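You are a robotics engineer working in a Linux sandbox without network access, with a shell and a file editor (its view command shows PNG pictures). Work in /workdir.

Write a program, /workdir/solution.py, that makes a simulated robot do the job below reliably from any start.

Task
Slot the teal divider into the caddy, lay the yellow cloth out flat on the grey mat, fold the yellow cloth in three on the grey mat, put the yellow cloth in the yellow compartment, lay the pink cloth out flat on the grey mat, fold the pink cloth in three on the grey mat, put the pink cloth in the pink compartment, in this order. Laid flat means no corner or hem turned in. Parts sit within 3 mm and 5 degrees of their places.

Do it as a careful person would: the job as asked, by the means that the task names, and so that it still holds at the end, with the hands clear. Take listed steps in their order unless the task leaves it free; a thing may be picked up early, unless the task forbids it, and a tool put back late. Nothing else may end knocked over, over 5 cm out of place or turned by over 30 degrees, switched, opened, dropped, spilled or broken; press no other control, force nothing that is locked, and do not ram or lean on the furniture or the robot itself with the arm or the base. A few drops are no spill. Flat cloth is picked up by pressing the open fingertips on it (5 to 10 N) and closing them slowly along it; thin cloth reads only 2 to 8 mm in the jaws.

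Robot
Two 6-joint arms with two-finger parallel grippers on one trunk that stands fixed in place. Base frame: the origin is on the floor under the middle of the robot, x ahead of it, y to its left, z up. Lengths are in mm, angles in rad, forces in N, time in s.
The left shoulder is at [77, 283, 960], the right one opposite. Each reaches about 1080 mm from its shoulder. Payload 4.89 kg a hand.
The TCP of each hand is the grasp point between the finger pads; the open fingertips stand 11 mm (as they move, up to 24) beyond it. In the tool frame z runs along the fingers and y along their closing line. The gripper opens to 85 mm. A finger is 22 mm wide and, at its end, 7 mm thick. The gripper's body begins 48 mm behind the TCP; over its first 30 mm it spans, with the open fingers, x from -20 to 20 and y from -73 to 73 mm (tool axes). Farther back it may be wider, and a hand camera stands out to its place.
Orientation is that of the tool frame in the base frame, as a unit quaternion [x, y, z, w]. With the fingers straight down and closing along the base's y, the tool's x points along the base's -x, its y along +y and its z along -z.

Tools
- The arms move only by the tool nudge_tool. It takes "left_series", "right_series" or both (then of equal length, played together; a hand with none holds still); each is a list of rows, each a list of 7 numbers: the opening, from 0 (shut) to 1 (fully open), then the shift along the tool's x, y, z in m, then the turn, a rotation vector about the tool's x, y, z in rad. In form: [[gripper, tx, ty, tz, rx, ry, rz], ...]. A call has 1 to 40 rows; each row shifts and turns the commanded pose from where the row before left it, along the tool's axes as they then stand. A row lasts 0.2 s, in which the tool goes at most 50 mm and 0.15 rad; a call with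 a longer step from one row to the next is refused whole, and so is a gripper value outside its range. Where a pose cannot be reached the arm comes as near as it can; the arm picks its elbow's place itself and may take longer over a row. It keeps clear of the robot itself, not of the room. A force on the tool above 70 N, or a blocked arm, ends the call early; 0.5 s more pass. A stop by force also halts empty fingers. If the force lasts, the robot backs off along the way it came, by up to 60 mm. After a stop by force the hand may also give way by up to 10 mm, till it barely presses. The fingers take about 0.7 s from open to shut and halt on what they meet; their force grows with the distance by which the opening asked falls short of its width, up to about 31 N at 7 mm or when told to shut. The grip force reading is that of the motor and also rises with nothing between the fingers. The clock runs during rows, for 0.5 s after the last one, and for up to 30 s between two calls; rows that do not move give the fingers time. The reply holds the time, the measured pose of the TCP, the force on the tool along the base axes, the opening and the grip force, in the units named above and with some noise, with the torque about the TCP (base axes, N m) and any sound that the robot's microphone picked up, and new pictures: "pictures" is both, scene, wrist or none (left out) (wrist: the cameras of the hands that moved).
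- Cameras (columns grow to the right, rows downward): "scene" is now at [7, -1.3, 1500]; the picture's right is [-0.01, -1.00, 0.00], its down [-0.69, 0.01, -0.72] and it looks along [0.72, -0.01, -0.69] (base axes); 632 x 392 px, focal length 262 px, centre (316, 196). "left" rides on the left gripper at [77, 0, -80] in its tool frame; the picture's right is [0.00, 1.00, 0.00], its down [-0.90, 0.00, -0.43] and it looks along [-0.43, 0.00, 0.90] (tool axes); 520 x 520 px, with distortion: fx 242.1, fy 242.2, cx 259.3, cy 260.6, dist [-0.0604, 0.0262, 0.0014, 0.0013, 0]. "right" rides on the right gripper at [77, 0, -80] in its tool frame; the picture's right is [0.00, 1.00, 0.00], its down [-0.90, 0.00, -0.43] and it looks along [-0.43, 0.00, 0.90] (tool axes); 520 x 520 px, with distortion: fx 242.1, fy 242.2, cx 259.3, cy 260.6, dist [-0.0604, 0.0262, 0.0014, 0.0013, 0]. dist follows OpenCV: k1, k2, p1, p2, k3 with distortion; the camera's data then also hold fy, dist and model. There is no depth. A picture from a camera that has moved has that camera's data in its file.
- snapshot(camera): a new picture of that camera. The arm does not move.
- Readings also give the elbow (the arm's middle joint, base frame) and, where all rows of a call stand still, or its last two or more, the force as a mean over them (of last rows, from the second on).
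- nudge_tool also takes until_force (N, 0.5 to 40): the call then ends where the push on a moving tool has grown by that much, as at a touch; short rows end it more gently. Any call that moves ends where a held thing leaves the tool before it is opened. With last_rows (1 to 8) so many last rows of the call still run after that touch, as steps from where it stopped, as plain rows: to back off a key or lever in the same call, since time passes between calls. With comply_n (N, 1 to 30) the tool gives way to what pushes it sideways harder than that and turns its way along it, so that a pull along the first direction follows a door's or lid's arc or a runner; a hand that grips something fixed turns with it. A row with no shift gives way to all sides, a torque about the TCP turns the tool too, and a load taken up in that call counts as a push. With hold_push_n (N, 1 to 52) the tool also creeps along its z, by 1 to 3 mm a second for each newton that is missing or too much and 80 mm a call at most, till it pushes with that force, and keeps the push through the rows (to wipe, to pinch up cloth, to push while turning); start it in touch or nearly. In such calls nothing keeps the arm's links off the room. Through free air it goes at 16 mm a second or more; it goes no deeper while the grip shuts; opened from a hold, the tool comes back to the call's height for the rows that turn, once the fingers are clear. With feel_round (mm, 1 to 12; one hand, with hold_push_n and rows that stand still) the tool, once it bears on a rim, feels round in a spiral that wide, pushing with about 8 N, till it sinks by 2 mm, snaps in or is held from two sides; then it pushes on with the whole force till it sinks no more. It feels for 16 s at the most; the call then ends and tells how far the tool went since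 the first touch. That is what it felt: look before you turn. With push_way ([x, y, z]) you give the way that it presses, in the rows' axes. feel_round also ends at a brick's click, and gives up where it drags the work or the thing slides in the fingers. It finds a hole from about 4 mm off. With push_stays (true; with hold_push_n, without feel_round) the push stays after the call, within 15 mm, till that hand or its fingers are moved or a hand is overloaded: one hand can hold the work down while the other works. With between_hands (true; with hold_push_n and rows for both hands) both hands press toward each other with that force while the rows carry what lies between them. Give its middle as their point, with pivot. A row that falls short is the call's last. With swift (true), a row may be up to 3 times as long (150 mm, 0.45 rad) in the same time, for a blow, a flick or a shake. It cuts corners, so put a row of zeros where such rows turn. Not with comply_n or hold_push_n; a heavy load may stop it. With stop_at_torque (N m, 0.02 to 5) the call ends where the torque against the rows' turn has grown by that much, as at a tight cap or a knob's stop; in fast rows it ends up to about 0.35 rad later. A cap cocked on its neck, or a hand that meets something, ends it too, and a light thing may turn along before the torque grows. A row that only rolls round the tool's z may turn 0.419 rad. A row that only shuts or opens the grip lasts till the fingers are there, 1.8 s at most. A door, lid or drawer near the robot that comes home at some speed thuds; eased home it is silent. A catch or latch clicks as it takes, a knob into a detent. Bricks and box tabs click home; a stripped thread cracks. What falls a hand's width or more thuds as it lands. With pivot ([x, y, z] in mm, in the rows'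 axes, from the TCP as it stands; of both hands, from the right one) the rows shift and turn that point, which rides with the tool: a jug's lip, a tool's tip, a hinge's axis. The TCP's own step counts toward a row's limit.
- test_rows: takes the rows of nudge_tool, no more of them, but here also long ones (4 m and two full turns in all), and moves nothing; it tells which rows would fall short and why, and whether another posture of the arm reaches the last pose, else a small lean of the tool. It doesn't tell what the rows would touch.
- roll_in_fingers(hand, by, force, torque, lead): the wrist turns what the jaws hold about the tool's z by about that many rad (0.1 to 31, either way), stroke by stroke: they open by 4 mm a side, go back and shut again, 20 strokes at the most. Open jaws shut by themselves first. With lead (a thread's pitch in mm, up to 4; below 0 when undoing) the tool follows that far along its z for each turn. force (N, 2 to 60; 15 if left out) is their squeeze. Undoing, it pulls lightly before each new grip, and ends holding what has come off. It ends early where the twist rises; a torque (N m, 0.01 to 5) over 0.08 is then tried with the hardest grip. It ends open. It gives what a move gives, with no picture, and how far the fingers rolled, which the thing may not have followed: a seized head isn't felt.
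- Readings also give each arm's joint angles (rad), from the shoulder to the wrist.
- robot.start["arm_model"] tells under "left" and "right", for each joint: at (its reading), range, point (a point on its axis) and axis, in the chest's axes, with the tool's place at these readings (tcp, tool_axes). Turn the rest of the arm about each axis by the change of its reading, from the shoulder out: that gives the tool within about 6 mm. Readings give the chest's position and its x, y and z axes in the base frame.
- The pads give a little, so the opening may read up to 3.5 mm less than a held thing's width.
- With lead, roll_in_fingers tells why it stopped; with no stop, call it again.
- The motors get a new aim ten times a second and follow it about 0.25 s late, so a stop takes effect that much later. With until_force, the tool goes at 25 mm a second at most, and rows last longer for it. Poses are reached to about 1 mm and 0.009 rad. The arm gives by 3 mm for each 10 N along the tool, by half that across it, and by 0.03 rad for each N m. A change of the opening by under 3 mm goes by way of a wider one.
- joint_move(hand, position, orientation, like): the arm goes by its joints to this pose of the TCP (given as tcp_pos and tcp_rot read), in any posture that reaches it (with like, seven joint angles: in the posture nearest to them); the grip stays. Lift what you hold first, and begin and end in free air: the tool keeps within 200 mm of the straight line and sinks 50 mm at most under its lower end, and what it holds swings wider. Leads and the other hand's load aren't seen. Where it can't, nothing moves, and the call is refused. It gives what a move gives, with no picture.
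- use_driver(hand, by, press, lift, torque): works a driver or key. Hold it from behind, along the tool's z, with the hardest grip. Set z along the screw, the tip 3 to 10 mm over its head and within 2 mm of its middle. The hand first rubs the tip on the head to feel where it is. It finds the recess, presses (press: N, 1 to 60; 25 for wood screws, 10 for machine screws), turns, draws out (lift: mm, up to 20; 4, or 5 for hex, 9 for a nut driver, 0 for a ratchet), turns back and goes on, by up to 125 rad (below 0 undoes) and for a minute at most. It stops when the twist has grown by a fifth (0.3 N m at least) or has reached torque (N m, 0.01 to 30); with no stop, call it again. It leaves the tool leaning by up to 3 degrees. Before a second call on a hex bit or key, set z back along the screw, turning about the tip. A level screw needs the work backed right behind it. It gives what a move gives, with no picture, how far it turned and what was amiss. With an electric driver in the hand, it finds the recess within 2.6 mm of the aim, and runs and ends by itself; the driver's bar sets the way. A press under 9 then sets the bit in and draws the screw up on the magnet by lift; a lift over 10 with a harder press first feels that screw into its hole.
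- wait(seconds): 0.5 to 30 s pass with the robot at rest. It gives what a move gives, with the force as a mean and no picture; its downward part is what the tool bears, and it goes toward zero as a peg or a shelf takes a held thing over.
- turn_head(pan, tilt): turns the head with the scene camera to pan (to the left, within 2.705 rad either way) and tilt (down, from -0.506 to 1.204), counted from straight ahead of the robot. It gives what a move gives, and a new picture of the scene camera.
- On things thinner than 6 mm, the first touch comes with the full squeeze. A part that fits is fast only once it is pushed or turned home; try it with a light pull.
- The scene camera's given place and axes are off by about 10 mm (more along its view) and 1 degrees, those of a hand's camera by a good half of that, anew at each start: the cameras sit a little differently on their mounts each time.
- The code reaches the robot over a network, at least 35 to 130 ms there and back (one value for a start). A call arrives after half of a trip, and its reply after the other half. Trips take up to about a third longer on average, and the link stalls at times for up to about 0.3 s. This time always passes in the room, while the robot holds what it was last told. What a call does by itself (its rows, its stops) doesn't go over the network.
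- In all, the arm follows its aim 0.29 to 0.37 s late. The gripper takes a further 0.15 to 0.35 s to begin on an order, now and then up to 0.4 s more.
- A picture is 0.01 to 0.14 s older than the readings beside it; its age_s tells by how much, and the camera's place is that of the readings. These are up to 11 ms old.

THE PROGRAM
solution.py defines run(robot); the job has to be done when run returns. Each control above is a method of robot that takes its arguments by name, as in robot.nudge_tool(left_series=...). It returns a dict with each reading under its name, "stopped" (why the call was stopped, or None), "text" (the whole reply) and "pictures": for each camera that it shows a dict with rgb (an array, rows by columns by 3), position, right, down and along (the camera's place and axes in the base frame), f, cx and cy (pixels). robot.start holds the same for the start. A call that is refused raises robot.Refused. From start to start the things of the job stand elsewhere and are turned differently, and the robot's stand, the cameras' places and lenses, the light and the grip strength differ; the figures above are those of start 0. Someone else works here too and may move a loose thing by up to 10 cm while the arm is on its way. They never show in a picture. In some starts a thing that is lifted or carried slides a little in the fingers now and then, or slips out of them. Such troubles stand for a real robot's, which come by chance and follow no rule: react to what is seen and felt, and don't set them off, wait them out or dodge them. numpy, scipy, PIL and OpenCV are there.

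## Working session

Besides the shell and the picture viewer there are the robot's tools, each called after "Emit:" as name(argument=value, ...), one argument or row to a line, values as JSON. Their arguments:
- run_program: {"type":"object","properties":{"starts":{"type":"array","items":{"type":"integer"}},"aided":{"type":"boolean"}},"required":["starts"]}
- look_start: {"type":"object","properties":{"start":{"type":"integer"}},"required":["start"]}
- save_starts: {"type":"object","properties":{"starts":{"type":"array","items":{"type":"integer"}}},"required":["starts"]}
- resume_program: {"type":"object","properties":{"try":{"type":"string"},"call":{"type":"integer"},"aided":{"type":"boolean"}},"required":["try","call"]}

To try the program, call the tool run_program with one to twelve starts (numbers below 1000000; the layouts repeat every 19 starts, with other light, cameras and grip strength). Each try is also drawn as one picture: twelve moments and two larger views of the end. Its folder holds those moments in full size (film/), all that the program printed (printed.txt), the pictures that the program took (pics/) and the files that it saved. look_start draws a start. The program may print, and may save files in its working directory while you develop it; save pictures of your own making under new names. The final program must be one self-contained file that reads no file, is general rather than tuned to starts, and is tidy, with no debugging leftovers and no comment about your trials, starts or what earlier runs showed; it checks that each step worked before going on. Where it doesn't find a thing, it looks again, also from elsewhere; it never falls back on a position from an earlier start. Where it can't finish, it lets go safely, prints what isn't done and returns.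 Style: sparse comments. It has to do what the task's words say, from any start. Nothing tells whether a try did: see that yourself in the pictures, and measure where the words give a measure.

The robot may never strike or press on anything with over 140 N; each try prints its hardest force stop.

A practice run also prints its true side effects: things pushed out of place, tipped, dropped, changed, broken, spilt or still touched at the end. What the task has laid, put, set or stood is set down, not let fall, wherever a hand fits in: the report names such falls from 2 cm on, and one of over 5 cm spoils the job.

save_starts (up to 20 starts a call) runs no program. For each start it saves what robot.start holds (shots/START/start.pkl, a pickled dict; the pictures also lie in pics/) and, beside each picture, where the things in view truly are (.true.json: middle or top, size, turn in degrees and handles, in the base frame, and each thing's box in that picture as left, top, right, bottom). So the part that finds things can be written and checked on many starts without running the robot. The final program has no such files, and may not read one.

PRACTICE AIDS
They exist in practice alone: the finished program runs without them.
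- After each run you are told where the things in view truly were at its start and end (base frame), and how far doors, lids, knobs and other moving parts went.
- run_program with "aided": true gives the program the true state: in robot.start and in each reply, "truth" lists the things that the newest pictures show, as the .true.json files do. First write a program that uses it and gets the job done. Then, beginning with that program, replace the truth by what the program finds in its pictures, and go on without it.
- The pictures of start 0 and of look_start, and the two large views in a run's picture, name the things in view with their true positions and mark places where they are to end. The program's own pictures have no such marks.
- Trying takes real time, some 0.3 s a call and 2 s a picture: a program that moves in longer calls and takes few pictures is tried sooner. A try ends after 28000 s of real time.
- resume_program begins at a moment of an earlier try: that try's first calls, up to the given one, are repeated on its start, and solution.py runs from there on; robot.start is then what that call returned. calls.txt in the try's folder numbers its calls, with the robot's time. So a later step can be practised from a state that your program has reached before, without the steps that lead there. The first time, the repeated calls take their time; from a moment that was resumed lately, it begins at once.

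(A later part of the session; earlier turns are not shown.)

```bash
cd /workdir; cat dev/p3_divider.py
```

```text
# ---------------------------------------------------------------- the table

class Table:
    """What is known of the work place; measuring the mat also calibrates the hand cameras."""

    def __init__(self, arms):
        self.arms = arms
        self.mats = {}
        self.caddy = self.yellow_side = None
        arms.park(*HANDS)
        rough = self.find_mat()
        for h in HANDS:
            rough = self.mats[h] = self.calibrate(h, rough)
            if h == 'left':
                arms.park(h)
        self.mat = self.mats['right']
        self.calibrate_head()

    def head_views(self):
        for pan, tilt in ((0.0, 0.8), (-0.45, 0.75), (0.45, 0.75), (0.0, 0.55)):
            self.arms.robot.turn_head(pan=pan, tilt=tilt)
            yield self.arms.look('scene')

    def hand_views(self, h, places):
        for x, y in places:
            self.arms.travel(**{h: camera_at((x, y, TABLE_GUESS + 400), 0)})
            yield self.arms.look(h)

    def find_mat(self):
        for views in (self.head_views(), self.hand_views('left', ((600, 100), (600, -100)))):
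            for view in views:
                mat = rough_mat(view)
                if mat is not None:
                    return mat
        raise Failed('the grey mat was not found')

    def calibrate(self, h, mat):
        arms, s = self.arms, SIDE[h]
        for attempt in range(3):
            arms.white[h], arms.mount[h] = np.ones(3), np.zeros(6)
            arms.travel(**{h: camera_at(mat.point(-105, 0, 310 + 30 * attempt), 0)})
            views = [arms.look(h)]
            mat = rough_mat(views[0]) or mat
            arms.white[h] = table_white(Plan(views[0], mat.centre, 220, mat.z, 3.0).rgb)
            views[0].rgb /= arms.white[h].astype(np.float32)
            for u, v, z, yaw, tilt in ((0, 40 * s, 280, -80 * s, 0), (-150, 0, 200, 0, -12), (0, -20 * s, 240, 80 * s, 22)):
                arms.travel(**{h: camera_at(mat.point(u, v, z + 30 * attempt), yaw, tilt)})
                views.append(arms.look(h))
            fit = fit_mount(views, mat)
            if fit is not None:
                arms.mount[h] = fit[0]
                log('calib', h, np.degrees(fit[0][:3]), fit[0][3:], fit[1].centre, fit[1].yaw)
                return fit[1]
        raise Failed(f'the {h} camera could not be calibrated on the mat')

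    def calibrate_head(self):
        view = next(self.head_views())
        seen = rough_mat(view)
        if seen is not None:
            self.arms.mount['scene'][:3] = Rot.align_vectors([view.rays(self.mat.centre)], [view.rays(seen.centre)])[0].as_rotvec()

    def left_view(self):
        """A picture of the left camera, placed as the right arm measures the table."""
        view, a, b = self.arms.look('left'), self.mats['left'], self.mats['right']
        turn = Rot.from_euler('z', b.yaw - a.yaw, degrees=True).as_matrix()
        view.R, view.pos = turn @ view.R, b.centre + turn @ (view.pos - a.centre)
        return view

    def search(self, finder, places):
        """The first result of `finder` in pictures of the head, then of the right hand."""
        self.arms.park(*HANDS)
        for view in self.head_views():
            tint = table_white(Plan(view, self.mat.centre, 260, self.mat.z, 3.0).rgb * self.arms.white['scene'])
            view.rgb *= (self.arms.white['scene'] / tint).astype(np.float32)
            self.arms.white['scene'] = tint
            found = finder(view)
            if found is not None:
                return found
        for view in self.hand_views('right', [self.mat.point(u, v)[:2] for u, v in places]):
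            found = finder(view)
            if found is not None:
                return found
        return None

    def find_caddy(self):
        found = self.search(lambda view: rough_caddy(view, self.mat.centre), ((-60, -300), (-60, 0), (80, -200)))
        if found is None:
            raise Failed('the caddy was not found')
        self.caddy, self.yellow_side = found

    def measure_caddy(self):
        """Averages two looks from either side of the slot."""
        fits = []
        for attempt in range(7):
            if self.caddy is None or (attempt == 4 and not fits):
                self.find_caddy()
            place = self.caddy.point(-25, 40 if attempt % 2 else -40, 270 + 30 * (attempt // 2))
            self.arms.travel(right=camera_at(place, self.caddy.yaw, 12))
            view = self.arms.look('right')
            self.caddy, self.yellow_side = rough_caddy(view, self.mat.centre) or (self.caddy, self.yellow_side)
            fit = fit_caddy(view, self.caddy, self.yellow_side)
            if fit is None:
                continue
            self.caddy = fit
            fits.append(fit)
            if len(fits) > 1 and np.linalg.norm(fit.centre - fits[-2].centre) < 3:
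                self.caddy = Frame((fit.centre + fits[-2].centre) / 2, (fit.yaw + fits[-2].yaw) / 2)
                return
        raise Failed('the caddy could not be measured')

    def caddy_unmoved(self):
        fit = fit_caddy(self.arms.look('right'), self.caddy, self.yellow_side, 0)
        if fit is None:
            return False
        off = self.caddy.local(fit.centre)
        return abs(off[0]) < 4 and abs(off[1]) < 1.5 and abs(fit.yaw - self.caddy.yaw) < 0.5


# ---------------------------------------------------------------- the divider

class Divider:
    REST_HEIGHT = 26.5  # of the standing board's middle over the mat
    RIM = 35.0  # of the caddy over its floor
    END = 122  # from the board's middle to a grasp at its end

    def __init__(self, table):
        self.table, self.arms = table, table.arms
        self.z = table.mat.z + self.REST_HEIGHT
        self.hold = None  # the board's middle and turn in the tool's frame
        self.bias = None  # of the left camera along the slot
        self.slide = 0.0
        self.dropped, self.misses = False, 0

    def grasp_pose(self, board):
        """Square to the board and near its middle, leaning only as far as the reach asks."""
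        options = []
        outward = self.arms.outward('right', board.centre)
        along = board.u * np.sign(board.u @ outward)
        across = board.v * np.sign(board.v @ outward)
        for shift in (0, 15, 30):
            for pitch in (0, 10, 20, 30):
                for roll in range(0, 46):
                    yaw = wrap(bearing(-along)) if pitch else wrap(board.yaw + 90, 180) - 90
                    rot = (Rot.from_rotvec(np.radians(roll) * np.cross(-UP, across))
                           * Pose((0, 0, 0), yaw, pitch * along).rot)
                    top = board.centre - shift * along + UP * BOARD[2] / 2
                    pose = Pose.of(top + (12 - 0.25 * roll) * rot.apply(UP), rot, yaw, 50)
                    if self.arms.spare_reach('right', pose) > 3:
                        options.append((3 * roll + 0.3 * pitch + 0.3 * shift, pose))
                        break
        if not options:
            raise Failed('the divider is out of reach')
        return min(options, key=lambda o: o[0])[1]

    def find(self):
        board = self.table.search(lambda view: rough_board(view, self.table.mat.centre, self.z, 520),
                                  ((100, 0), (100, -250), (100, 150), (-100, 0)))
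        if board is None:
            raise Failed('the divider was not found')
        return board

    def pick(self):
        arms = self.arms
        board = self.find()
        for attempt in range(12):
            lying = self.lying(board) if attempt or self.dropped else None
            if lying is not None:
                if self.raise_lying(lying):
                    return
                board = self.find()
                continue
            across = board.v * np.sign(board.v @ arms.outward('right', board.centre))
            arms.travel(right=camera_on(board.centre, bearing(across), 290 + 30 * (attempt % 3), 38))
            view = arms.look('right')
            seen = rough_board(view, board.centre, self.z, 320)
            if seen is None:
                board = self.find()
                continue
            exact = standing_board(view, seen)
            board = exact or seen
            if exact is None and attempt < 2:
                continue
            grasp = self.grasp_pose(board)
            back = -grasp.rot.apply(UP)
            arms.travel(right=[grasp.moved(110 * back), grasp.moved(45 * back)])
            if not self.still_standing(board) or not arms.go(right=grasp, step=8, until_force=6):
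                arms.go(right=arms.aim['right'].moved(100 * back))
                continue
            arms.go(right=gripping(grasp, (35, 22, 14, 8, 0, 0)))
            log('closed', arms.width('right'), arms.force('right'), arms.now['right_ft_torque'])
            if not 2 < arms.width('right') < 8:
                arms.go(right=[grasp, grasp.moved(100 * back)])
                continue
            arms.holding['right'] = 1.5
            upright = Rot.from_euler('z', board.yaw, degrees=True)
            tipped = Rot.align_vectors([grasp.rot.apply([0, 1, 0]), board.u],
                                       [board.v * np.sign(board.v @ grasp.rot.apply([0, 1, 0])), board.u])[0] * upright
            centre = board.centre + (UP - tipped.apply(UP)) * BOARD[2] / 2
            self.hold = grasp.rot.inv().apply(centre - grasp.pos) * [1, 0, 1], grasp.rot.inv() * tipped
            self.draw_out(grasp, -across)
            return
        raise Failed('the divider could not be picked up')

    def draw_out(self, grasp, aside):
        """Lifts the board out of its rest; a rest that hangs on is set down again."""
        arms, (offset, turn) = self.arms, self.hold
        free = grasp.moved(-32 * grasp.rot.apply(UP))
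        feet = np.array([[[u, v, -BOARD[2] / 2] for u in range(-80, 81, 5)] for v in (-15, 15)])
        for _ in range(4):
            arms.go(right=free, step=8)
            arms.go(right=[free.moved(28 * aside)] * 3, step=14)
            tool = arms.measured('right')
            rgb = arms.look('right').sample(tool.pos + (feet @ turn.as_matrix().T + offset) @ tool.rot.as_matrix().T)
            log('NOTE rest', coloured(rgb, 'wood').mean(1), (tones(rgb)[2] > 0.25).mean(1))
            if coloured(rgb, 'wood').mean(1).min() < 0.25:
                break
            arms.go(right=free, step=14)
            arms.go(right=grasp.toward(free, 0.25), step=8, until_force=3)
        arms.go(right=arms.aim['right'].moved(35 * UP), step=25)

    def still_standing(self, board):
        top = np.array([board.point(u, 0, BOARD[2] / 2) for u in np.linspace(-50, 50, 21)])
        near = np.stack([top + v * board.v for v in np.linspace(-5, 5, 11)])
        return coloured(self.arms.look('right').sample(near), 'teal').any(0).mean() > 0.7

    def lying(self, board):
        """The board's frame if it lies flat, judged from above."""
        arms, centre = self.arms, at(board.centre, self.table.mat.z + 5)
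        arms.travel(right=camera_on(centre, bearing(arms.outward('right', centre)), 330, 18))
        plan = Plan(arms.look('right'), centre, 260, centre[2])
        picture(plan, 'board')
        for blob in blobs(closed(coloured(plan.rgb, 'teal'), 9), 6000):
            centre, long, short, yaw = plan.rectangle(blob)
            log('lying?', centre, long, short, yaw)
            if abs(long - BOARD[0]) < 35 and 33 < short < 65:
                return Frame(centre, yaw)
        return None

    def flat_grasps(self, board):
        """Grasps across the lying board, the best first: (hand, pose, whether it suits a handover)."""
        options = []
        for h in HANDS:
            for u in (-self.END, -60, 0, 60, self.END):
                at_end = h == 'left' and abs(u) == self.END
                yaw = bearing(-u * board.u) if at_end else wrap(board.yaw, 180)
                point = at(board.point(u, 0), self.table.mat.z - 2)
                way = board.u * np.sign(board.u @ self.arms.outward(h, point))
                pose = self.arms.tips_at(h, point, yaw, 66, way=way)
                lean = np.linalg.norm(pose.lean)
                if lean < 55 and abs(yaw) < 150:
                    options.append((lean + abs(yaw) / 60 - abs(u) / 60 - 5 * at_end, h, pose, at_end and lean == 0))
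        return [option[1:] for option in sorted(options, key=lambda o: o[0])]

    def raise_lying(self, board):
        """Takes the board across its width and hands it over, or first lays it on the mat within the left hand's reach."""
        arms, mat = self.arms, self.table.mat
        grasps = self.flat_grasps(board)
        if not grasps:
            raise Failed('the lying divider is out of reach')
        h, pose, direct = grasps[self.misses % len(grasps)]
        log('flat grasp', h, pose.pos, pose.yaw, pose.lean)
        arms.park(OTHER[h])
        arms.travel(**{h: [pose.moved(130 * UP), pose.moved(50 * UP)]})
        arms.settle(h)
        arms.go(**{h: pose.moved(-6 * UP)}, step=8, until_force=4)
        down = arms.aim[h]
        arms.go(**{h: [down.opened(g).moved(UP) for g in (66, 58, 52, 46)] + [down.opened(46).but(gap=0).moved(UP)] * 3})
        log('flat closed', arms.width(h), arms.measured(h).pos[2] + 21.5 - 43 - mat.z, arms.force(h))
        if not 36 < arms.width(h) < 50:
            arms.go(**{h: [down.moved(3 * UP)] * 3 + [down.moved(70 * UP)]})
            self.misses += 1
            return False
        arms.holding[h], self.misses = 30.0, 0
        arms.go(**{h: arms.aim[h].moved(75 * UP)}, step=15)
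        if direct and self.hand_over():
            return True
        on_mat = pose.moved(at(mat.centre - board.centre, 0))
        arms.go(**{h: on_mat.moved(80 * UP)}, step=25, turn=0.08)
        arms.set_down({h: on_mat.moved(-8 * UP)})
        return False

    def hand_over(self):
        """The left hand tips the board, and the right hand takes it by its upper edge."""
        arms, mat = self.arms, self.table.mat
        centre = mat.point(20, 0, 140)
        offer = Pose(centre - self.END * mat.u, mat.yaw, -45 * mat.v)
        offer = offer.moved(-18 * offer.rot.apply(UP))
        grasp = Pose(centre, mat.yaw, 45 * mat.v, 66)
        back = -grasp.rot.apply(UP)
        grasp = grasp.moved(11 * back)
        if not arms.go(left=[offer.but(lean=0 * UP), offer], step=25, turn=0.08):
            return False
        arms.travel(right=[grasp.moved(150 * back), grasp.moved(60 * back)])
        if arms.go(right=grasp, step=8, until_force=4):
            arms.go(right=gripping(grasp, (50, 35, 22, 14, 8, 0, 0)))
        log('handed', arms.width('right'), arms.width('left'), arms.force('right'))
        if not 2 < arms.width('right') < 20:
            arms.go(right=[arms.aim['right'].but(gap=66)] * 3 + [grasp.moved(150 * back)])
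            arms.park('right')
            return False
        arms.holding = {'left': None, 'right': 1.5}
        offer = offer.but(gap=75)
        arms.go(left=[offer] * 3 + [offer.moved(-120 * offer.rot.apply(UP))], step=20)
        arms.park('left')
        self.hold = np.array([0, 0, 11.0]), Pose(centre).rot.inv()
        return True

    def tool_for(self, near, far, slide=0.0):
        """The hand's pose that puts the held board's lower corners at (aside, height over the caddy's floor)."""
        caddy, (offset, turn) = self.table.caddy, self.hold
        aside, rise = np.subtract(far, near) / BOARD[0]
        board = Rot.from_euler('ZY', [np.radians(caddy.yaw) + aside, -np.arcsin(rise)])
        centre = caddy.point(slide, *np.add(near, far) / 2) + board.apply(UP) * BOARD[2] / 2
        rot = board * Rot.from_euler('z', np.pi * (turn.apply([1, 0, 0])[0] > 0)) * turn.inv()
        return Pose.of(centre - rot.apply(offset), rot, caddy.yaw, 0)

    def hover(self):
        """Brings the board next to the slot and makes sure that the caddy is still there."""
        for attempt in range(3):
            self.arms.travel(right=self.tool_for((25, self.RIM + 55), (25, self.RIM + 55)))
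            if attempt == 2 or self.table.caddy_unmoved():
                return
            self.table.measure_caddy()

    def side_views(self):
        caddy = self.table.caddy
        for attempt in range(3):
            stand = camera_on(caddy.point(0, 0, self.RIM + 15), caddy.yaw - 90, 320 + 30 * attempt, 55 - 5 * attempt)
            if np.linalg.norm(self.arms.aim['left'].pos - stand.pos) > 20:
                self.arms.travel(left=stand)
            yield self.table.left_view()

    def seen_board(self, centre):
        """The middle and the slope of the board over the slot, judged against the caddy by the left camera."""
        caddy = self.table.caddy
        for view in self.side_views():
            ends = board_ends(view, centre, caddy.u, UP)
            floor = floor_edges(view, caddy, 'yellow' if self.table.yellow_side > 0 else 'pink', 1, 8)[1:]
            if self.bias is None and min(map(len, floor)) > 4:
                self.bias = np.mean([np.median(caddy.local(pts)[:, 0]) for pts in floor]) * caddy.u
            if ends is not None and self.bias is not None:
                log('seen', ends.mean(0) - centre, self.bias, ends[1, 2] - ends[0, 2], np.linalg.norm(ends[1] - ends[0]))
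                return ends.mean(0) - self.bias, np.arcsin((ends[1, 2] - ends[0, 2]) / BOARD[0])
        raise Failed('the held divider could not be seen')

    def measure_hold(self):
        """Updates how the board sits in the fingers; returns the heights of its near and far lower corner."""
        tool, (offset, turn) = self.arms.measured('right'), self.hold
        centre, slope = self.seen_board(tool.pos + tool.rot.apply(offset))
        along = (tool.rot * turn).apply([1, 0, 0])
        slipped = slope - np.arcsin(along[2] * np.sign(along @ self.table.caddy.u))
        turn = tool.rot.inv() * Rot.from_rotvec(-slipped * self.table.caddy.v) * tool.rot * turn
        self.hold = tool.rot.inv().apply(centre - tool.pos) * [1, 0, 1], turn
        return centre[2] - self.table.caddy.z - BOARD[2] / 2 + np.array([-0.5, 0.5]) * slope * BOARD[0]

    def sweep(self, width):
        """Places (aside, height) for a lower corner that feels from side to side for its slot as it sinks."""
        t = np.linspace(0, 1, 39)
        aside = width * np.sin(6 * np.pi * t) * np.interp(t, [0, 0.1, 0.75, 1], [0.6, 1, 1, 0.3])
        return np.c_[aside, self.RIM + np.interp(t, [0, 0.75, 1], [1.5, -3.5, -8])]

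    def enter(self, width):
        """Feels the far end into its ribs, then the near end while the far one bears against the caddy's wall."""
        arms, rim = self.arms, self.RIM
        self.bias, self.slide = None, 3.0
        for near, far in ((45, 45), (20, 10)):
            arms.go(right=self.tool_for((0, rim + near), (0, rim + far), -3), step=15)
            arms.settle('right')
            self.measure_hold()
        arms.go(right=[self.tool_for((0, rim + 10), far, -3) for far in self.sweep(width)])
        heights = self.measure_hold()
        log('far', heights - rim, arms.force('right'), arms.now['right_ft_torque'])
        for width in (3.0, 4.0, 5.0):
            if heights[1] > rim - 3.5:
                return False
            arms.go(right=self.tool_for((0, rim + 6), (0, rim - 8), self.slide), step=2)
            log('wall', arms.force('right'), arms.now['right_ft_torque'])
            slides = self.slide + np.linspace(0, 1.5, 39)
            arms.go(right=[self.tool_for(near, (0, rim - 8), slide) for near, slide in zip(self.sweep(width), slides)])
            self.slide = slides[-1]
            heights = self.measure_hold()
            log('near', heights - rim, arms.force('right'), arms.now['right_ft_torque'])
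            if heights.max() < rim - 3.5:
                return True
        return False

    def press_home(self):
        """Presses the board down, and lets go if it then stands level on the caddy's floor."""
        arms = self.arms
        arms.go(right=[self.tool_for((0, z), (0, z), self.slide - 1) for z in (14, -6)], step=4, until_force=6)
        level = arms.aim['right']
        arms.go(right=[level] * 6, hold_push_n=12)
        log('down', arms.measured('right').pos - self.tool_for((0, 0), (0, 0)).pos, arms.force('right'), arms.now['right_ft_torque'])
        arms.go(right=level)
        if not self.seated():
            return False
        arms.holding['right'] = None
        arms.go(right=level.but(gap=30))
        arms.go(right=level.but(gap=30).moved(80 * UP))
        return True

    def seated(self):
        for view in self.side_views():
            tops = board_top(view, self.table.caddy)
            log('seated?', tops)
            if tops is not None:
                return abs(tops - BOARD[2] - 1).max() < 6
        return False

    def slot_in(self):
        arms = self.arms
        self.table.measure_caddy()
        for attempt in range(7):
            try:
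                if arms.holding['right'] is None:
                    self.pick()
                self.hover()
                if self.enter(3.0 + 0.7 * min(attempt, 3)) and self.press_home() and self.seated():
                    log('seated', True)
                    return
                arms.go(right=arms.aim['right'].moved(45 * UP), step=12)
            except Slipped:
                self.dropped = True
        raise Failed('the divider did not go into its slot')
```

```bash
cd /workdir; sed -n 1,300p dev/p4_cloth.py
```

```text
# ---------------------------------------------------------------- the cloths

class Pincher:
    """Pinches, carries, lays down and draws cloth with one hand or both."""
    HELD = 0.8  # least opening that counts as cloth in the jaws
    PRESS = 9.0

    def __init__(self, arms):
        self.arms = arms

    def pose(self, h, point, yaw, gap, lean=(0, 0, 0)):
        """Keeps the closing line level; to reach far, the hand leans about that line and turns a little."""
        options = []
        for turn in (0, -15, 15, -30, 30, -45, 45):
            way = heading(yaw + turn)
            pose = self.arms.tips_at(h, point, yaw + turn, gap, lean, way * np.sign(way @ self.arms.outward(h, point)))
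            options.append((np.linalg.norm(pose.lean) + 0.35 * abs(turn), pose))
        return min(options, key=lambda o: o[0])[1]

    def hover(self, poses):
        arms = self.arms
        arms.rise(poses, min(p.pos[2] for p in poses.values()) + 70)
        arms.travel(**{h: [p.moved(110 * UP), p.moved(55 * UP)] for h, p in poses.items()})
        arms.settle(*poses)

    def press(self, hands, force, rows=10):
        self.arms.go(**{h: [self.arms.aim[h]] * rows for h in hands}, hold_push_n=force)

    def touch(self, poses, force, rows=10):
        """Sets the fingertips down; False if one of them met something above the cloth."""
        arms = self.arms
        arms.go(**{h: p.moved(4 * UP) for h, p in poses.items()}, step=12, until_force=4)
        self.press(poses, force, rows)
        heights = [arms.measured(h).tip[2] - p.tip[2] for h, p in poses.items()]
        log('  touch', np.array(heights), [(arms.force(h).round(1), arms.now[h + '_ft_torque']) for h in poses])
        return max(heights) < 14

    def slide_finger(self, h, way, gaps):
        """Way points that move only the finger on the side `way`, while the other one stands still."""
        pose = self.arms.aim[h]
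        line = pose.rot.apply([0, 1, 0])
        line = line * np.sign(line @ way)
        return [p.moved(line * (p.gap - pose.gap) / 2) for p in gripping(pose, gaps)]

    def gather(self, ways):
        """Shuts the pressing jaws from the side `ways`."""
        paths = {h: self.slide_finger(h, way, [*np.arange(self.arms.aim[h].gap - 4, 0, -4), 0, 0, 0]) for h, way in ways.items()}
        self.arms.go(**paths, hold_push_n=self.PRESS)

    def regather(self, ways):
        """Lets go and gathers anew a little aside."""
        arms = self.arms
        eased = {h: arms.aim[h].but(gap=20) for h in ways}
        anew = {h: eased[h].but(gap=32).moved(3 * UP + 8 * way - 10 * SIDE[h] * left_of(way)) for h, way in ways.items()}
        arms.go(**{h: gripping(p, [20] * 3) + [p.moved(30 * UP)] for h, p in eased.items()}, step=10)
        arms.go(**{h: [p.moved(25 * UP)] * 3 for h, p in anew.items()})
        self.touch(anew, self.PRESS)
        self.gather(ways)

    def rock(self, ways):
        """Eases the jaws and tips them before they shut again, which lets the layers settle."""
        arms, paths = self.arms, {}
        for h, way in ways.items():
            pose, gap = arms.aim[h], arms.width(h) + 6
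            tipped = arms.tips_at(h, pose.tip + 2 * UP, pose.yaw, 0, pose.lean + 25 * way)
            paths[h] = gripping(pose, [gap] * 3) + gripping(tipped, [gap] + [0] * 5) + [pose]
        arms.go(**paths)

    def squeeze(self, ways):
        self.arms.go(**{h: gripping(self.arms.aim[h], [0] * 6) for h in ways})

    def pinch(self, poses, ways, thickest=np.inf):
        """Takes up the cloth under the fingertips; a hand that misses tries further in."""
        arms, todo = self.arms, dict(poses)
        for _ in range(3):
            if not self.touch(todo, self.PRESS):
                break
            self.gather({h: ways[h] for h in todo})
            log('  shut', [(h, arms.width(h)) for h in todo])
            for remedy in (self.squeeze, self.regather, self.squeeze, self.rock, self.rock):
                wads = {h: ways[h] for h in todo if arms.width(h) > thickest}  # jaws kept apart don't hold every layer
                if wads:
                    remedy(wads)
                    log('NOTE', remedy.__name__, [arms.width(h) for h in wads])
            arms.go(**{h: arms.aim[h].moved(10 * UP) for h in todo}, step=10)
            log('  pinched', [(h, arms.width(h)) for h in todo])
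            todo = {h: p.moved(-5 * ways[h]) for h, p in todo.items() if arms.width(h) < self.HELD + 0.5}
            if not todo:
                for h in poses:
                    arms.holding[h] = self.HELD
                return True
            arms.go(**{h: [p.moved(16 * UP)] * 3 for h, p in todo.items()})
        self.let_go(poses, 40)
        return False

    def let_go(self, hands, gap):
        arms = self.arms
        for h in hands:
            arms.holding[h] = None
        arms.go(**{h: [arms.aim[h].but(gap=gap)] * 3 for h in hands})
        arms.go(**{h: arms.aim[h].moved(70 * UP) for h in hands}, step=25)

    def smooth_out(self, ways, gap, shifts):
        """Presses the pinches down, opens them toward `ways` and draws the cloth on by `shifts`."""
        arms = self.arms
        for h in ways:
            arms.holding[h] = None
        self.press(ways, 5, 6)
        arms.go(**{h: self.slide_finger(h, way, [*np.arange(5, gap, 5), gap, gap]) for h, way in ways.items()}, hold_push_n=5)
        if max(np.linalg.norm(s) for s in shifts.values()) > 1:
            arms.go(**{h: arms.aim[h].moved(s) for h, s in shifts.items()}, step=6, hold_push_n=3)
        arms.go(**{h: arms.aim[h].moved(70 * UP) for h in ways}, step=25)

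    def draw(self, points, shifts, yaw):
        """Pins the cloth with shut fingertips and draws it along."""
        arms = self.arms
        poses = {h: arms.tips_at(h, p, yaw - 90 * SIDE[h]) for h, p in points.items()}
        self.hover(poses)
        if self.touch(poses, 3, 8):
            arms.go(**{h: arms.aim[h].moved(s) for h, s in shifts.items()}, step=8, hold_push_n=3)
        arms.go(**{h: arms.aim[h].moved(70 * UP) for h in points}, step=25)


class Cloth:
    GAP = 30.0
    HEM = 12.0  # of cloth left outside a pinch at an edge

    def __init__(self, table, name):
        self.table, self.arms, self.name = table, table.arms, name
        self.fingers = Pincher(self.arms)
        self.mat = table.mat
        self.place = None
        self.failed_lays = self.lifts = 0

    def on_mat(self, point, margin=0.0):
        return bool((abs(self.mat.local(point)) < MAT_SIDE / 2 - margin).all())

    def find(self):
        table = self.table
        sheet = table.search(lambda view: find_sheet(view, self.name, self.mat.centre, np.array([420, 520]),
                                                     self.mat.z + 10, table.caddy, 2.5), ((0, 0), (0, 250), (150, 100)))
        if sheet is None and not (self.lifts and self.take_out()):
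            raise Failed(f'the {self.name} cloth was not found')
        self.place = sheet.middle if sheet else self.mat.centre

    def look(self):
        """The cloth as the nearer hand's camera sees it from above."""
        arms, mat = self.arms, self.mat
        for attempt in range(6):
            if self.place is None:
                self.find()
            h = 'left' if self.place[1] > mat.centre[1] + 90 else 'right'
            z = mat.z + (1 if self.on_mat(self.place) else 8)
            aside = Pose(at(self.place, mat.z + 220) + [-60, -330 * SIDE[h], 0], arms.aim[OTHER[h]].yaw)
            arms.rise(HANDS, mat.z + 100)
            arms.travel(**{h: camera_on(at(self.place, z), 0, 370, 5), OTHER[h]: aside})
            sheet = find_sheet(arms.look(h), self.name, self.place, 260, z, self.table.caddy)
            if sheet is None:
                self.place = None
                continue
            centred = np.linalg.norm(at(sheet.middle - self.place, 0)) < 55 + 15 * attempt
            self.place = sheet.middle
            if centred:
                show(self, sheet)
                return sheet
        raise Failed(f'the {self.name} cloth could not be seen')

    def unmoved(self, sheet, h):
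        """Whether the outline under this hand still lies where it was seen."""
        plan = Plan(self.arms.look(h), self.arms.aim[h].tip, 60, sheet.plan.z, 2.0)
        differs = coloured(plan.rgb, self.name) != (sheet.covers(plan.grid) > 0.5)
        log('  unmoved', differs[tones(plan.rgb)[2] > 0.25].mean())
        return differs[tones(plan.rgb)[2] > 0.25].mean() < 0.3

    def is_flat(self, sheet, slack):
        """Slack, from 0 to 1, allows for the creases that much handling leaves."""
        return (np.sqrt(sheet.area) > (0.975 - 0.012 * slack) * CLOTH and sheet.sides().min() > (0.96 - 0.01 * slack) * CLOTH
                and all(sheet.corner_angle(*c) < 116 + 9 * slack and self.on_mat(sheet.corner(*c), 4) for c in CORNERS))

    def take(self, sheet, poses, ways, **options):
        """Pinches at these poses; notes the line between the hands and how they are turned against it."""
        arms = self.arms
        self.fingers.hover(poses)
        if not self.unmoved(sheet, 'right') or not self.fingers.pinch(poses, ways, **options):
            return False
        a, b = (arms.aim[h].tip for h in HANDS)
        self.line, self.span = Frame(at((a + b) / 2, self.mat.z), wrap(bearing(a - b) - 90)), np.linalg.norm(at(a - b, 0))
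        return True

    def splay(self, h, frame):
        """The lean that keeps the nearer wrist back where one hand works behind the other."""
        inward = -SIDE[h] * frame.v
        return 40 * max(inward[0] - 0.3, 0) * inward

    def held_at(self, frame, u, z, lean=0.0, apart=0.0):
        """The hands' poses with the held line across a frame; the fingers lean along its u, or the wrists apart."""
        return {h: self.arms.tips_at(h, frame.point(u, SIDE[h] * self.span / 2, z), frame.yaw + self.turn[h], 0,
                                     (lean + apart * (-25 if h == 'left' else 12)) * frame.u + (1 - apart) * self.splay(h, frame))
                for h in HANDS}

    def follow(self, path, **options):
        return self.arms.go(**{h: [poses[h] for poses in path] for h in HANDS}, **options)

    def carry(self, frame, end, path, **options):
        """Moves the held line through (advance, height, lean of the fingers ahead) points toward this end of a frame."""
        return self.follow([self.held_at(frame, end * u, z, end * lean) for u, z, lean in path], **options)

    def edge_poses(self, sheet, end):
        """Pinches across the edge at its two corners, with both fingertips on the cloth and clear of a tub's walls."""
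        corners = {h: sheet.corner(end, SIDE[h]) for h in HANDS}
        edge = Frame(corners['right'], wrap(bearing(corners['left'] - corners['right']) - 90))
        walled = not self.on_mat(sheet.middle)
        poses = {}
        for h in HANDS:
            for more in range(0, 40, 2):
                point = corners[h] - end * (self.HEM + 4 * walled + self.GAP / 2) * edge.u - SIDE[h] * (15 + more) * edge.v
                pose = self.fingers.pose(h, at(point, self.mat.z + 2 + 2 * walled), edge.yaw - 90 * SIDE[h], self.GAP,
                                         (not walled) * self.splay(h, edge))
                pads = [point + pose.rot.apply([x, y * (self.GAP / 2 + 3), 0]) for x in (-7, 7) for y in (-1, 1)]
                room = sheet.size[1] / 2 - abs(sheet.frame.local(point)[1])
                needed = 23 + 0.55 * np.linalg.norm(pose.lean) + 0.25 * abs(wrap(pose.yaw - sheet.frame.yaw + 90, 180))
                if sheet.covers(pads).min() > 0.5 and room >= walled * needed:
                    break
            poses[h] = pose
            log('  take', h, corners[h], more, pose.yaw, pose.lean)
        return poses, edge

    def best_edge(self, sheet, shun):
        """The edge within reach that is most like a hem with its two corners, as (sheet turned to it, end)."""
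        turns = range(-135, 136, 15) if self.on_mat(sheet.middle) else [0]
        options = []
        for turned in (sheet.turned(sheet.frame.yaw + turn) for turn in turns):
            for end in (-1, 1):
                a, b = (turned.corner(end, SIDE[h]) for h in HANDS)
                yaw = wrap(bearing(a - b) - 90)
                askew = abs(yaw - bearing(a + b))  # of the edge to the robot, as the arms must not cross
                lean = max(np.linalg.norm(self.arms.tips_at(h, corner, 0).lean) for h, corner in zip(HANDS, (a, b)))
                merit = (np.mean([turned.squareness(end, side) for side in (-1, 1)]) - abs(turned.edge_length(end) - CLOTH) / 200
                         - abs(yaw - turned.frame.yaw) / 300 - askew / 2000 - 0.3 * (end * heading(yaw) @ shun > 0.7))
                options.append((merit - (lean > 55) - (askew > 92), turned, end))
        return max(options, key=lambda o: o[0])[1:]

    def string_out(self, h, pose, way):
        """Picks the cloth up with one hand and draws it out on the mat; False if the pinch fails."""
        self.arms.park(OTHER[h])
        self.fingers.hover({h: pose})
        if not self.fingers.pinch({h: pose}, {h: way}):
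            return False
        log('NOTE string')
        self.put_back()
        return True

    def lay(self, sheet, end):
        """Lifts the cloth by an edge, pulls that taut and draws the cloth out over the mat."""
        arms, mat = self.arms, self.mat
        poses, edge = self.edge_poses(sheet, end)
        self.failed_lays += 1
        if arms.crowded(poses) or self.failed_lays % 3 == 0:
            h = min(HANDS, key=lambda h: np.linalg.norm(poses[h].lean))
            self.string_out(h, poses[h], end * edge.u)
            return False
        if not self.take(sheet, poses, {h: end * edge.u for h in HANDS}):
            return False
        self.turn = {h: poses[h].yaw - edge.yaw for h in HANDS}
        hang = CLOTH - self.HEM - self.GAP
        self.carry(self.line, end, [(-10, 50, 0), (-90, hang + 45, 0)], step=35)
        shares = np.linspace(0, 1, 2 + int(abs(self.line.yaw - mat.yaw) / 15))[1:]
        self.follow([self.held_at(self.line.toward(mat, t), -end * (90 + 60 * t), hang + 45) for t in shares], step=40)
        self.span = CLOTH
        self.carry(mat, end, [(-150, hang + 45, 0)], step=4, until_force=3)
        self.span = np.linalg.norm(arms.aim['left'].tip - arms.aim['right'].tip) - 4
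        log('  span', self.span, edge.yaw, end)
        last = 150 - self.HEM - self.GAP
        self.carry(mat, end, [(-150, hang + 5, 0), (-105, hang - 35, 22), (0, hang / 2, 45), (last - 30, 36, 45), (last - 5, 24, 45)], step=30)
        self.carry(mat, end, [(last - 9, 9, 32), (last - 13, 6, 0)], step=8)
        self.fingers.smooth_out({h: end * mat.u for h in HANDS}, 40, {h: 13 * end * mat.u + 3 * SIDE[h] * mat.v for h in HANDS})
        self.place, self.failed_lays = mat.point(20 * end, 0), 0
        return True

    def draw_edge(self, sheet, end):
        """Draws the two corners at this end apart and along the mat, which pulls the wrinkles out."""
        frame, mat = sheet.frame, self.mat
        points = {h: at(sheet.corner(end, SIDE[h]) - 13 * end * frame.u - 15 * SIDE[h] * frame.v, mat.z + 2) for h in HANDS}
        goals = {h: mat.point(147 if end > 0 else -134, SIDE[h] * (max(sheet.edge_length(end), CLOTH) / 2 - 14), 2) for h in HANDS}
        self.fingers.draw(points, {h: goals[h] - points[h] for h in HANDS}, frame.yaw)
        self.place = mat.point(25 * end, 0)

    def spread(self, sheet):
        """Lays the cloth out anew while it has folds, and draws it to and fro while it has only wrinkles."""
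        end, strokes, shun = 0, 0, np.zeros(3)
        for tries in range(40):
            if end <= 0 and self.is_flat(sheet, min(tries / 12, 1)):
                return sheet
            on_mat = self.on_mat(sheet.middle, 80)
            nearly = on_mat and np.sqrt(sheet.area) > 0.925 * CLOTH and sheet.sides().min() > 0.86 * CLOTH
            if end and nearly and strokes < 4 + (end > 0):
                end, strokes = -end, strokes + 1
                self.draw_edge(sheet, end)
```

```bash
cd /workdir; sed -n 300,570p dev/p4_cloth.py; cat dev/mock.py
```

```text
                self.draw_edge(sheet, end)
            else:
                turned, best = self.best_edge(sheet, shun)
                end, strokes = best * self.lay(turned, best), 0
                shun = on_mat * best * (self.mat if end else turned.frame).u
            sheet = self.look()
        raise Failed(f'the {self.name} cloth could not be laid flat')

    def fold(self, sheet):
        """Pinches the near crease and lays it on the far edge, so that three panels lie on each other."""
        arms, fingers, frame = self.arms, self.fingers, sheet.frame
        poses, goals, gap = {}, {}, 36
        for h in HANDS:
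            near, far = (sheet.corner(end, SIDE[h]) for end in (-1, 1))
            point = near + (far - near) / 3 - 2 * frame.u - 17 * SIDE[h] * frame.v
            for _ in range(20):
                if sheet.covers([point + 14 * SIDE[h] * frame.v + k * frame.u for k in (-20, 20)]).min() > 0.5:
                    break
                point = point - 2 * SIDE[h] * frame.v
            poses[h] = fingers.pose(h, at(point, self.mat.z + 2), frame.yaw - 90 * SIDE[h], gap)
            goals[h] = frame.point(frame.local(far)[0] - gap / 2, frame.local(point)[1] + SIDE[h])
        if not self.take(sheet, poses, {h: -frame.u for h in HANDS}):
            return False
        starts = {h: at(arms.aim[h].tip, frame.z) for h in HANDS}
        self.follow([{h: arms.tips_at(h, starts[h] + share * (goals[h] - starts[h]) + z * UP, poses[h].yaw, 0,
                                      -36 * lean * frame.u, frame.u) for h in HANDS}
                     for share, z, lean in ((0.06, 24, 0), (0.25, 52, 0), (0.5, 62, 0.2), (0.78, 46, 0.6), (1, 12, 1))], step=12)
        log('  folded', [arms.aim[h].lean for h in HANDS])
        arms.holding = {h: None for h in HANDS}
        self.follow([{h: arms.aim[h].but(gap=g).moved(UP * g / 3) for h in HANDS} for g in (10, 20, 20, 20)])
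        self.follow([{h: arms.tips_at(h, arms.aim[h].tip + z * UP + u * frame.u, poses[h].yaw, 20, arms.aim[h].lean, frame.u) for h in HANDS}
                     for u, z in ((26, 5), (34, 60))], step=10)
        self.place = frame.point(80, 0)
        return True

    def is_folded(self, sheet):
        width = sheet.area / sheet.size[1]
        return (0.28 * CLOTH < width < 0.41 * CLOTH and sheet.size[0] < 0.45 * CLOTH and 0.93 * CLOTH < sheet.size[1] < 1.12 * CLOTH
                and all(self.on_mat(sheet.corner(*c)) for c in CORNERS))

    def compartment(self):
        """The compartment's floor, with u across it."""
        table = self.table
        side = table.yellow_side * (1 if self.name == 'yellow' else -1)
        return Frame(table.caddy.point(0, 65 * side), table.caddy.yaw + 90)

    def take_strip(self, sheet):
        """Pushes the lower crease and the upper hem together into the jaws, near both ends of the folded cloth."""
        frame, poses = sheet.frame, {}
        outline = frame.local(sheet.outline)
        gap, clear = (37, 41, 34)[self.lifts % 3], 3
        self.lifts += 1
        for h in HANDS:
            v = SIDE[h] * 110
            u = outline[abs(outline[:, 1] - v) < 11, 0].min()
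            poses[h] = self.arms.tips_at(h, at(frame.point(u - clear + gap / 2, v), self.mat.z + 3), frame.yaw - 90, gap, 7 * frame.u)
        self.turn = {h: -90 for h in HANDS}
        self.drop = sheet.area / sheet.size[1] + clear - gap
        return self.take(sheet, poses, {h: -frame.u for h in HANDS}, thickest=6.5)

    def hanging_length(self):
        """How far the cloth hangs down between the hands, as the head's camera sees it."""
        a, b = (self.arms.aim[h].tip for h in HANDS)
        view = self.arms.look('scene')
        seen = coloured(view.sample(np.linspace(a, b, 40)[None, 4:-4] - np.arange(-40, 280, 4)[:, None, None] * UP), self.name)
        curtain(view, a, b)
        return 4 * (seen.mean(1) > 0.2).sum()

    def compartment_below(self, goal):
        """Whether the right camera sees the floor's far outer corner where it is expected."""
        view = self.arms.look('right')
        shares = [[coloured(view.sample(np.linspace(goal.point(*a), goal.point(*b), 20)[None]), self.name).mean()
                   for a, b in (((-60 + d, 0), (-60 + d, -120)), ((-45, -147 + d), (-10, -147 + d)))] for d in (12, -12)]
        log('  below', shares)
        return min(shares[0]) > 0.7 and max(shares[1]) < 0.3

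    def turning(self, goal, z):
        """The way from above the mat to above the compartment; the left hand leans aside to make room."""
        return [self.held_at(self.line.toward(goal, k / 5), 42, z, 0, min(k / 3, 1)) for k in range(6)]

    def held_in(self, goal, u, z):
        """Poses within the compartment; where the left hand has to lean far, it stays back and above the divider."""
        for back in range(0, 80, 2):
            left = self.held_at(goal, u + back, z, 0, 1)['left']
            lean = np.linalg.norm(left.lean)
            if lean < 55:
                break
        cos, sin, _ = heading(lean)
        least = max(9 + 1.4 * max(lean - 27, 0), BOARD[2] + (19 - (62 - u - back) * cos) / sin)
        left = left.moved(UP * max(goal.z + least - left.tip[2], 0))
        right = self.held_at(goal, u, z, 0, 1)['right']
        slack = np.linalg.norm(left.tip - right.tip) - self.span + min(back / 3, 3)
        return {'left': left, 'right': right.moved(slack * goal.v)}

    def lay_into(self, goal):
        """Sets the lower edge on the floor and lays the cloth ahead; at long reach, it lands near and is drawn on."""
        arms = self.arms
        stretched = np.linalg.norm(self.held_at(goal, -10, 9, 0, 1)['left'].lean) > 48
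        landing = Frame(goal.point(0, 12 * stretched), goal.yaw)
        path = [self.held_in(landing, u, z) for u, z in ((47, self.drop + 33), (19, 44), (38 - self.drop, 9))]
        self.follow(path[:1], step=15)
        self.follow(path[1:], step=8, until_force=4)
        log('  lowered', arms.aim['left'].lean,
            [goal.local(arms.measured(h).tip).round().tolist() + [round(arms.measured(h).tip[2] - goal.z)] for h in HANDS])
        if stretched:
            self.release('left', goal)
            arms.go(right=self.held_at(goal, 33 - self.drop, 11, 0, 1)['right'], step=8, until_force=4)
            self.release('right', goal)
        else:
            self.release('right', goal)
            arms.go(left=arms.tips_at('left', arms.aim['left'].tip, arms.aim['left'].yaw), until_force=5)
            self.release('left', goal)

    def release(self, h, goal):
        """Opens the leading finger and leaves upward past the pinched cloth, so that this falls ahead."""
        arms = self.arms
        arms.holding[h], gap = None, arms.width(h) + 11.5
        arms.go(**{h: self.fingers.slide_finger(h, -goal.u, [gap - 7, gap, gap, gap])})
        pose = arms.aim[h]
        arms.go(**{h: [arms.tips_at(h, pose.tip - 12 * goal.u + z * UP, pose.yaw, gap, pose.lean) for z in (30, 90)]}, step=12)
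        away = {'left': arms.in_reach(h, arms.aim[h].moved(150 * goal.u + 40 * UP)),
                'right': arms.tips_at(h, goal.point(-130, -110, 200), pose.yaw, gap)}
        arms.go(**{h: away[h]}, step=30)

    def store(self, sheet):
        """Carries the folded cloth hanging from its long side and lays it down across the compartment."""
        arms, goal = self.arms, self.compartment()
        if not self.take_strip(sheet):
            return False
        self.span += 2
        self.carry(self.line, 1, [(6, 26, 0), (36, 60, 0), (42, 190, 0)], step=15)
        length = self.hanging_length()
        log('  hanging', length, self.drop)
        if length > CLOTH / 2:
            self.put_back()
            return False
        way = self.turning(goal, 140)
        arrived = self.follow(way, step=25) or (not arms.now['stopped'] and self.follow(way[-1:], step=12))
        log('  carried', arrived, [arms.width(h) for h in HANDS], arms.aim['left'].lean)
        if not arrived or not self.compartment_below(goal):
            self.follow(way[::-1], step=25)
            self.put_back(CLOTH / 3)
            return False
        self.lay_into(goal)
        return True

    def put_back(self, length=CLOTH):
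        """Draws whatever hangs from the hands out over the mat and lets go."""
        arms, mat = self.arms, self.mat
        hands = [h for h in HANDS if arms.holding[h] is not None]
        self.place = None
        try:
            arms.park(*set(HANDS) - set(hands))
            if len(hands) == 2:
                self.carry(mat, -1, [(-length / 2 - 10, max(length, 130), 0), (length / 2 - 10, 10, 0)], step=25)
            elif hands:
                h, = hands
                arms.rise(hands, mat.z + 400)
                arms.go(**{h: [arms.tips_at(h, mat.point(u, 0, z), arms.aim[h].yaw) for u, z in ((150, 380), (150, 310), (-130, 10))]}, step=25)
        except Slipped:
            return self.put_back()
        if hands:
            self.fingers.smooth_out({h: -mat.u for h in hands}, 40, {h: 0 * UP for h in hands})
            self.place = mat.centre

    def recover(self):
        """After a slip, the other hand sets its corner down again, or else lays out what it has lifted."""
        arms, mat = self.arms, self.mat
        low = [h for h in HANDS if arms.holding[h] is not None and arms.aim[h].tip[2] < mat.z + 75
               and mat.local(arms.aim[h].tip)[1] > -MAT_SIDE / 2]
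        if low:
            log('NOTE set down')
            arms.holding = {h: None for h in HANDS}
            arms.go(**{h: arms.aim[h].moved((mat.z + 12 - arms.aim[h].tip[2]) * UP) for h in low}, step=10, until_force=3)
            self.fingers.let_go(low, 24)
        else:
            self.put_back()

    def view_caddy(self, must_find=True):
        """A picture of the caddy from above, which also updates where it stands."""
        arms, table = self.arms, self.table
        for _ in range(3):
            arms.rise(HANDS, self.mat.z + 110)
            arms.travel(left=Pose(self.mat.point(-60, 150, 250), arms.aim['left'].yaw))
            arms.travel(right=camera_at(table.caddy.point(-25, 0, 300), table.caddy.yaw, 12))
            view = arms.look('right')
            found = rough_caddy(view, self.mat.centre)
            if found is not None:
                fit = fit_caddy(view, *found)
                log('  caddy', table.caddy.local(found[0].centre), fit and table.caddy.local(fit.centre))
                shift = np.linalg.norm(found[0].centre - table.caddy.centre)
                table.caddy = fit or found[0]
                if shift < 25:
                    return view
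            elif must_find:
                table.find_caddy()
            else:
                return view
        raise Failed('the caddy could not be seen')

    def floor_shades(self, view):
        """The log brightness all over the compartment's floor."""
        goal = self.compartment()
        u, v = np.meshgrid(np.arange(-52, 53, 2.0), np.arange(-140, 141, 2.0))
        rgb = view.sample(goal.point(0, 0, 5) + u[..., None] * goal.u + v[..., None] * goal.v)
        return cv2.blur(np.log(rgb.mean(-1) + 0.02), (3, 3))

    def is_stored(self, empty):
        """Whether the cloth lies wholly in its compartment; one that hangs over a wall is taken out again."""
        view = self.view_caddy(must_find=False)
        goal = self.compartment()
        change = np.ptp(np.percentile(self.floor_shades(view) - empty, (5, 95)))
        plan = Plan(view, goal.centre, 230, goal.z + Divider.RIM, 2.0)
        outside = blobs(coloured(plan.rgb, self.name) & (abs(goal.local(plan.grid)) > [66, 155]).any(-1), 50, 2)
        picture(Plan(view, goal.centre, 260, goal.z + 5), 'caddy')
        log('STORED', change, [4 * int(b.sum()) for b in outside], [(Frame(goal.centre, goal.yaw - 90).local(t['corners']).round().astype(int).tolist(), t['top_z'] - 743) for t in self.arms.truth if t['name'] == self.name + ' cloth'])
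        self.place = None
        if change > 0.16 and outside:
            self.take_out()
        return change > 0.16 and not outside

    def take_out(self):
        goal = self.compartment()
        return any(self.string_out('right', self.fingers.pose('right', goal.point(0, v, 3), goal.yaw, self.GAP), goal.v)
                   for v in (-90, 0, 90))

    def put_away(self):
        folded = False
        for _ in range(30):
            try:
                empty = self.floor_shades(self.view_caddy()) if folded else None
                sheet = self.look()
                if not (folded and self.is_folded(sheet)):
                    folded = self.fold(self.spread(sheet))
                elif self.store(sheet) and self.is_stored(empty):
                    return
            except Slipped:
                self.recover()
        raise Failed(f'the {self.name} cloth could not be folded and put away')


# ---------------------------------------------------------------- the job

def clear_hands(arms, table):
    """Sets down on the mat whatever is still held, and parks the hands."""
    held = [h for h in HANDS if arms.holding[h] is not None]
    if held:
        arms.holding.update({h: -np.inf for h in held})
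        arms.rise(held, table.mat.z + 160)
        arms.park(*set(HANDS) - set(held))
        arms.travel(**{h: Pose(table.mat.point(0, 100 * SIDE[h], 160), 0, -40 * SIDE[h] * table.mat.v) for h in held})
        arms.set_down({h: arms.aim[h].moved(-140 * UP) for h in held})
    arms.park(*HANDS)


def run(robot):
    arms, table = Arms(robot), None
    _ARMS.append(arms)
    steps = {'slot the divider into the caddy': lambda: Divider(table).slot_in(),
             'lay out, fold and store the yellow cloth': lambda: Cloth(table, 'yellow').put_away(),
             'lay out, fold and store the pink cloth': lambda: Cloth(table, 'pink').put_away()}
    try:
        table = Table(arms)
        for step in list(steps):
            steps[step]()
            del steps[step]
    except (Failed, robot.Refused) as reason:
        log('FAILED', reason)
        print(f'Stopped: {reason}. Not done: {"; ".join(steps)}.')
    clear_hands(arms, table)
# dry run of the cloth moves on an ideal robot: catches exceptions, reports reach and arm clearance
import sys,os,pickle
os.chdir('/tmp'); sys.path.insert(0,'/workdir/dev')
src=open('/workdir/solution.py').read(); exec(src)
import cam
caps=open('/workdir/dev/caps.py').read(); exec(caps[caps.index('def links'):caps.index("if __name__")])
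def log(*a): pass
def show(*a): pass
def in_caddy(*a): pass
def picture(*a): pass
def curtain(*a): pass
class Mock:
    class Refused(Exception): pass
    def __init__(s):
        s.start=pickle.load(open('/workdir/shots/0/start.pkl','rb')); s.now=dict(s.start); s.rec=[]
    def nudge_tool(s,**kw):
        rows={h:kw[h+'_series'] for h in HANDS if h+'_series' in kw}
        for i in range(len(next(iter(rows.values())))):
            for h,r in rows.items():
                g,*t=r[i]; R=Rot.from_quat(s.now[h+'_tcp_rot'])
                assert np.linalg.norm(t[:3])<0.0501 and np.linalg.norm(t[3:])<0.1501,(t,)
                s.now[h+'_tcp_pos']=(np.array(s.now[h+'_tcp_pos'])+R.apply(t[:3])*1000).tolist(); s.now[h+'_tcp_rot']=(R*Rot.from_rotvec(t[3:])).as_quat().tolist()
                s.now[h+'_grip_width']=max(g*85,2)
            s.rec.append({h:Pose.of(s.now[h+'_tcp_pos'],Rot.from_quat(s.now[h+'_tcp_rot']),0,s.now[h+'_grip_width']) for h in HANDS})
        return dict(s.now,stopped=None,time_s=0)
    def snapshot(s,camera): return s.start
    def turn_head(s,**k): return s.start
def rect(c,size,z=743):
    p=Plan.__new__(Plan); p.origin=np.array(c[:2],float)-260; p.res=1.; p.z=z; p.grid=p.world(np.stack(np.meshgrid(np.arange(520),np.arange(520)),-1))
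    m=np.zeros((520,520),bool); m[260-size[1]//2:260+size[1]//2,260-size[0]//2:260+size[0]//2]=1
    return Sheet(p,m)
def report(tag):
    rec=r.rec; r.rec=[]
    if not rec: return ''
    c=min((*clear(p['left'],p['right']),2*i,len(rec)) for i,p in enumerate(rec[::2])); sp=min(arms.spare_reach(h,p[h]) for p in rec for h in HANDS)
    far=max((p[h].pos-242*p[h].rot.apply(UP))[0] for p in rec for h in HANDS)
    return f"{tag}: clr {c[0]}{'' if c[0]>40 else c[1:]} reach {sp:.0f} wx {far-tab.mat.centre[0]:.0f} |"
Cloth.unmoved=lambda *a:True
if __name__=='__main__':
  for k in map(int,sys.argv[1:]):
    r=Mock(); arms=Arms(r); L=_LAYOUTS[k]; tab=Table.__new__(Table); tab.arms=arms
    tab.mat=Frame((*L[:2],741),0); tab.caddy=Frame((L[0]+5,L[1]-325,745),0); tab.yellow_side=1; out=[]
    for name in ('yellow','pink'):
        c=Cloth(tab,name); arms.park(*HANDS); r.rec=[]; m=tab.mat
        c.lay(rect((L[2]+(-90 if name=='yellow' else 88),L[3]),(190,186),749),1 if name=='yellow' else -1); out.append(report('lay'))
        if name=='pink':
            c.lay(rect(m.centre,(260,260)),1);c.lay(rect(m.centre,(260,260)),-1); c.draw_edge(rect(m.centre,(260,260)),1); c.draw_edge(rect(m.centre,(260,260)),-1); out.append(report('relay'))
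            for tn in (-90,90):
                for e in (-1,1):
                    s=rect(m.centre,(260,260)).turned(tn); mid=s.corner(e,1)+s.corner(e,-1)
                    if abs(tn-bearing(mid))<92:
                        arms.travel(right=camera_on(m.centre,0,370,5),left=Pose(m.point(-60,330,220),-90)); r.rec=[]; c.lay(s,e); out.append(report(f'side{tn},{e}'))
            c.fold(rect(m.point(-18,0),(260,260))); out.append(report('fold'))
        c.hanging_length=lambda:60; c.compartment_below=lambda g:True
        c.store(rect(m.point(68,0),(94,264))); out.append(report('store'))
    c.compartment_below=lambda g:False; c.store(rect(m.point(68,0),(94,264))); out.append(report('back'))
    arms.holding['left']=0.8; c.put_back(); out.append(report('one'))
    Cloth.hanging_length(c); Cloth.compartment_below(c,c.compartment()); c.is_folded(rect(m.point(68,0),(94,264))); c.best_edge(rect(m.centre,(260,260)),0*UP); c.lay(rect(m.centre,(130,130)),1); out.append(report('lump')); c.is_flat(rect(m.centre,(260,260)),1); arms.holding["left"]=0.8; c.recover(); c.take_out(); f=c.fingers; c.take_strip(rect(m.point(68,0),(94,264))); W={h:-m.u for h in HANDS}; arms.holding={h:None for h in HANDS}; r.rec=[]; f.squeeze(W); f.regather(W); f.rock(W); out.append(report("rem")); arms.holding["left"]=0.8; c.recover()
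    print(k,*out)
```

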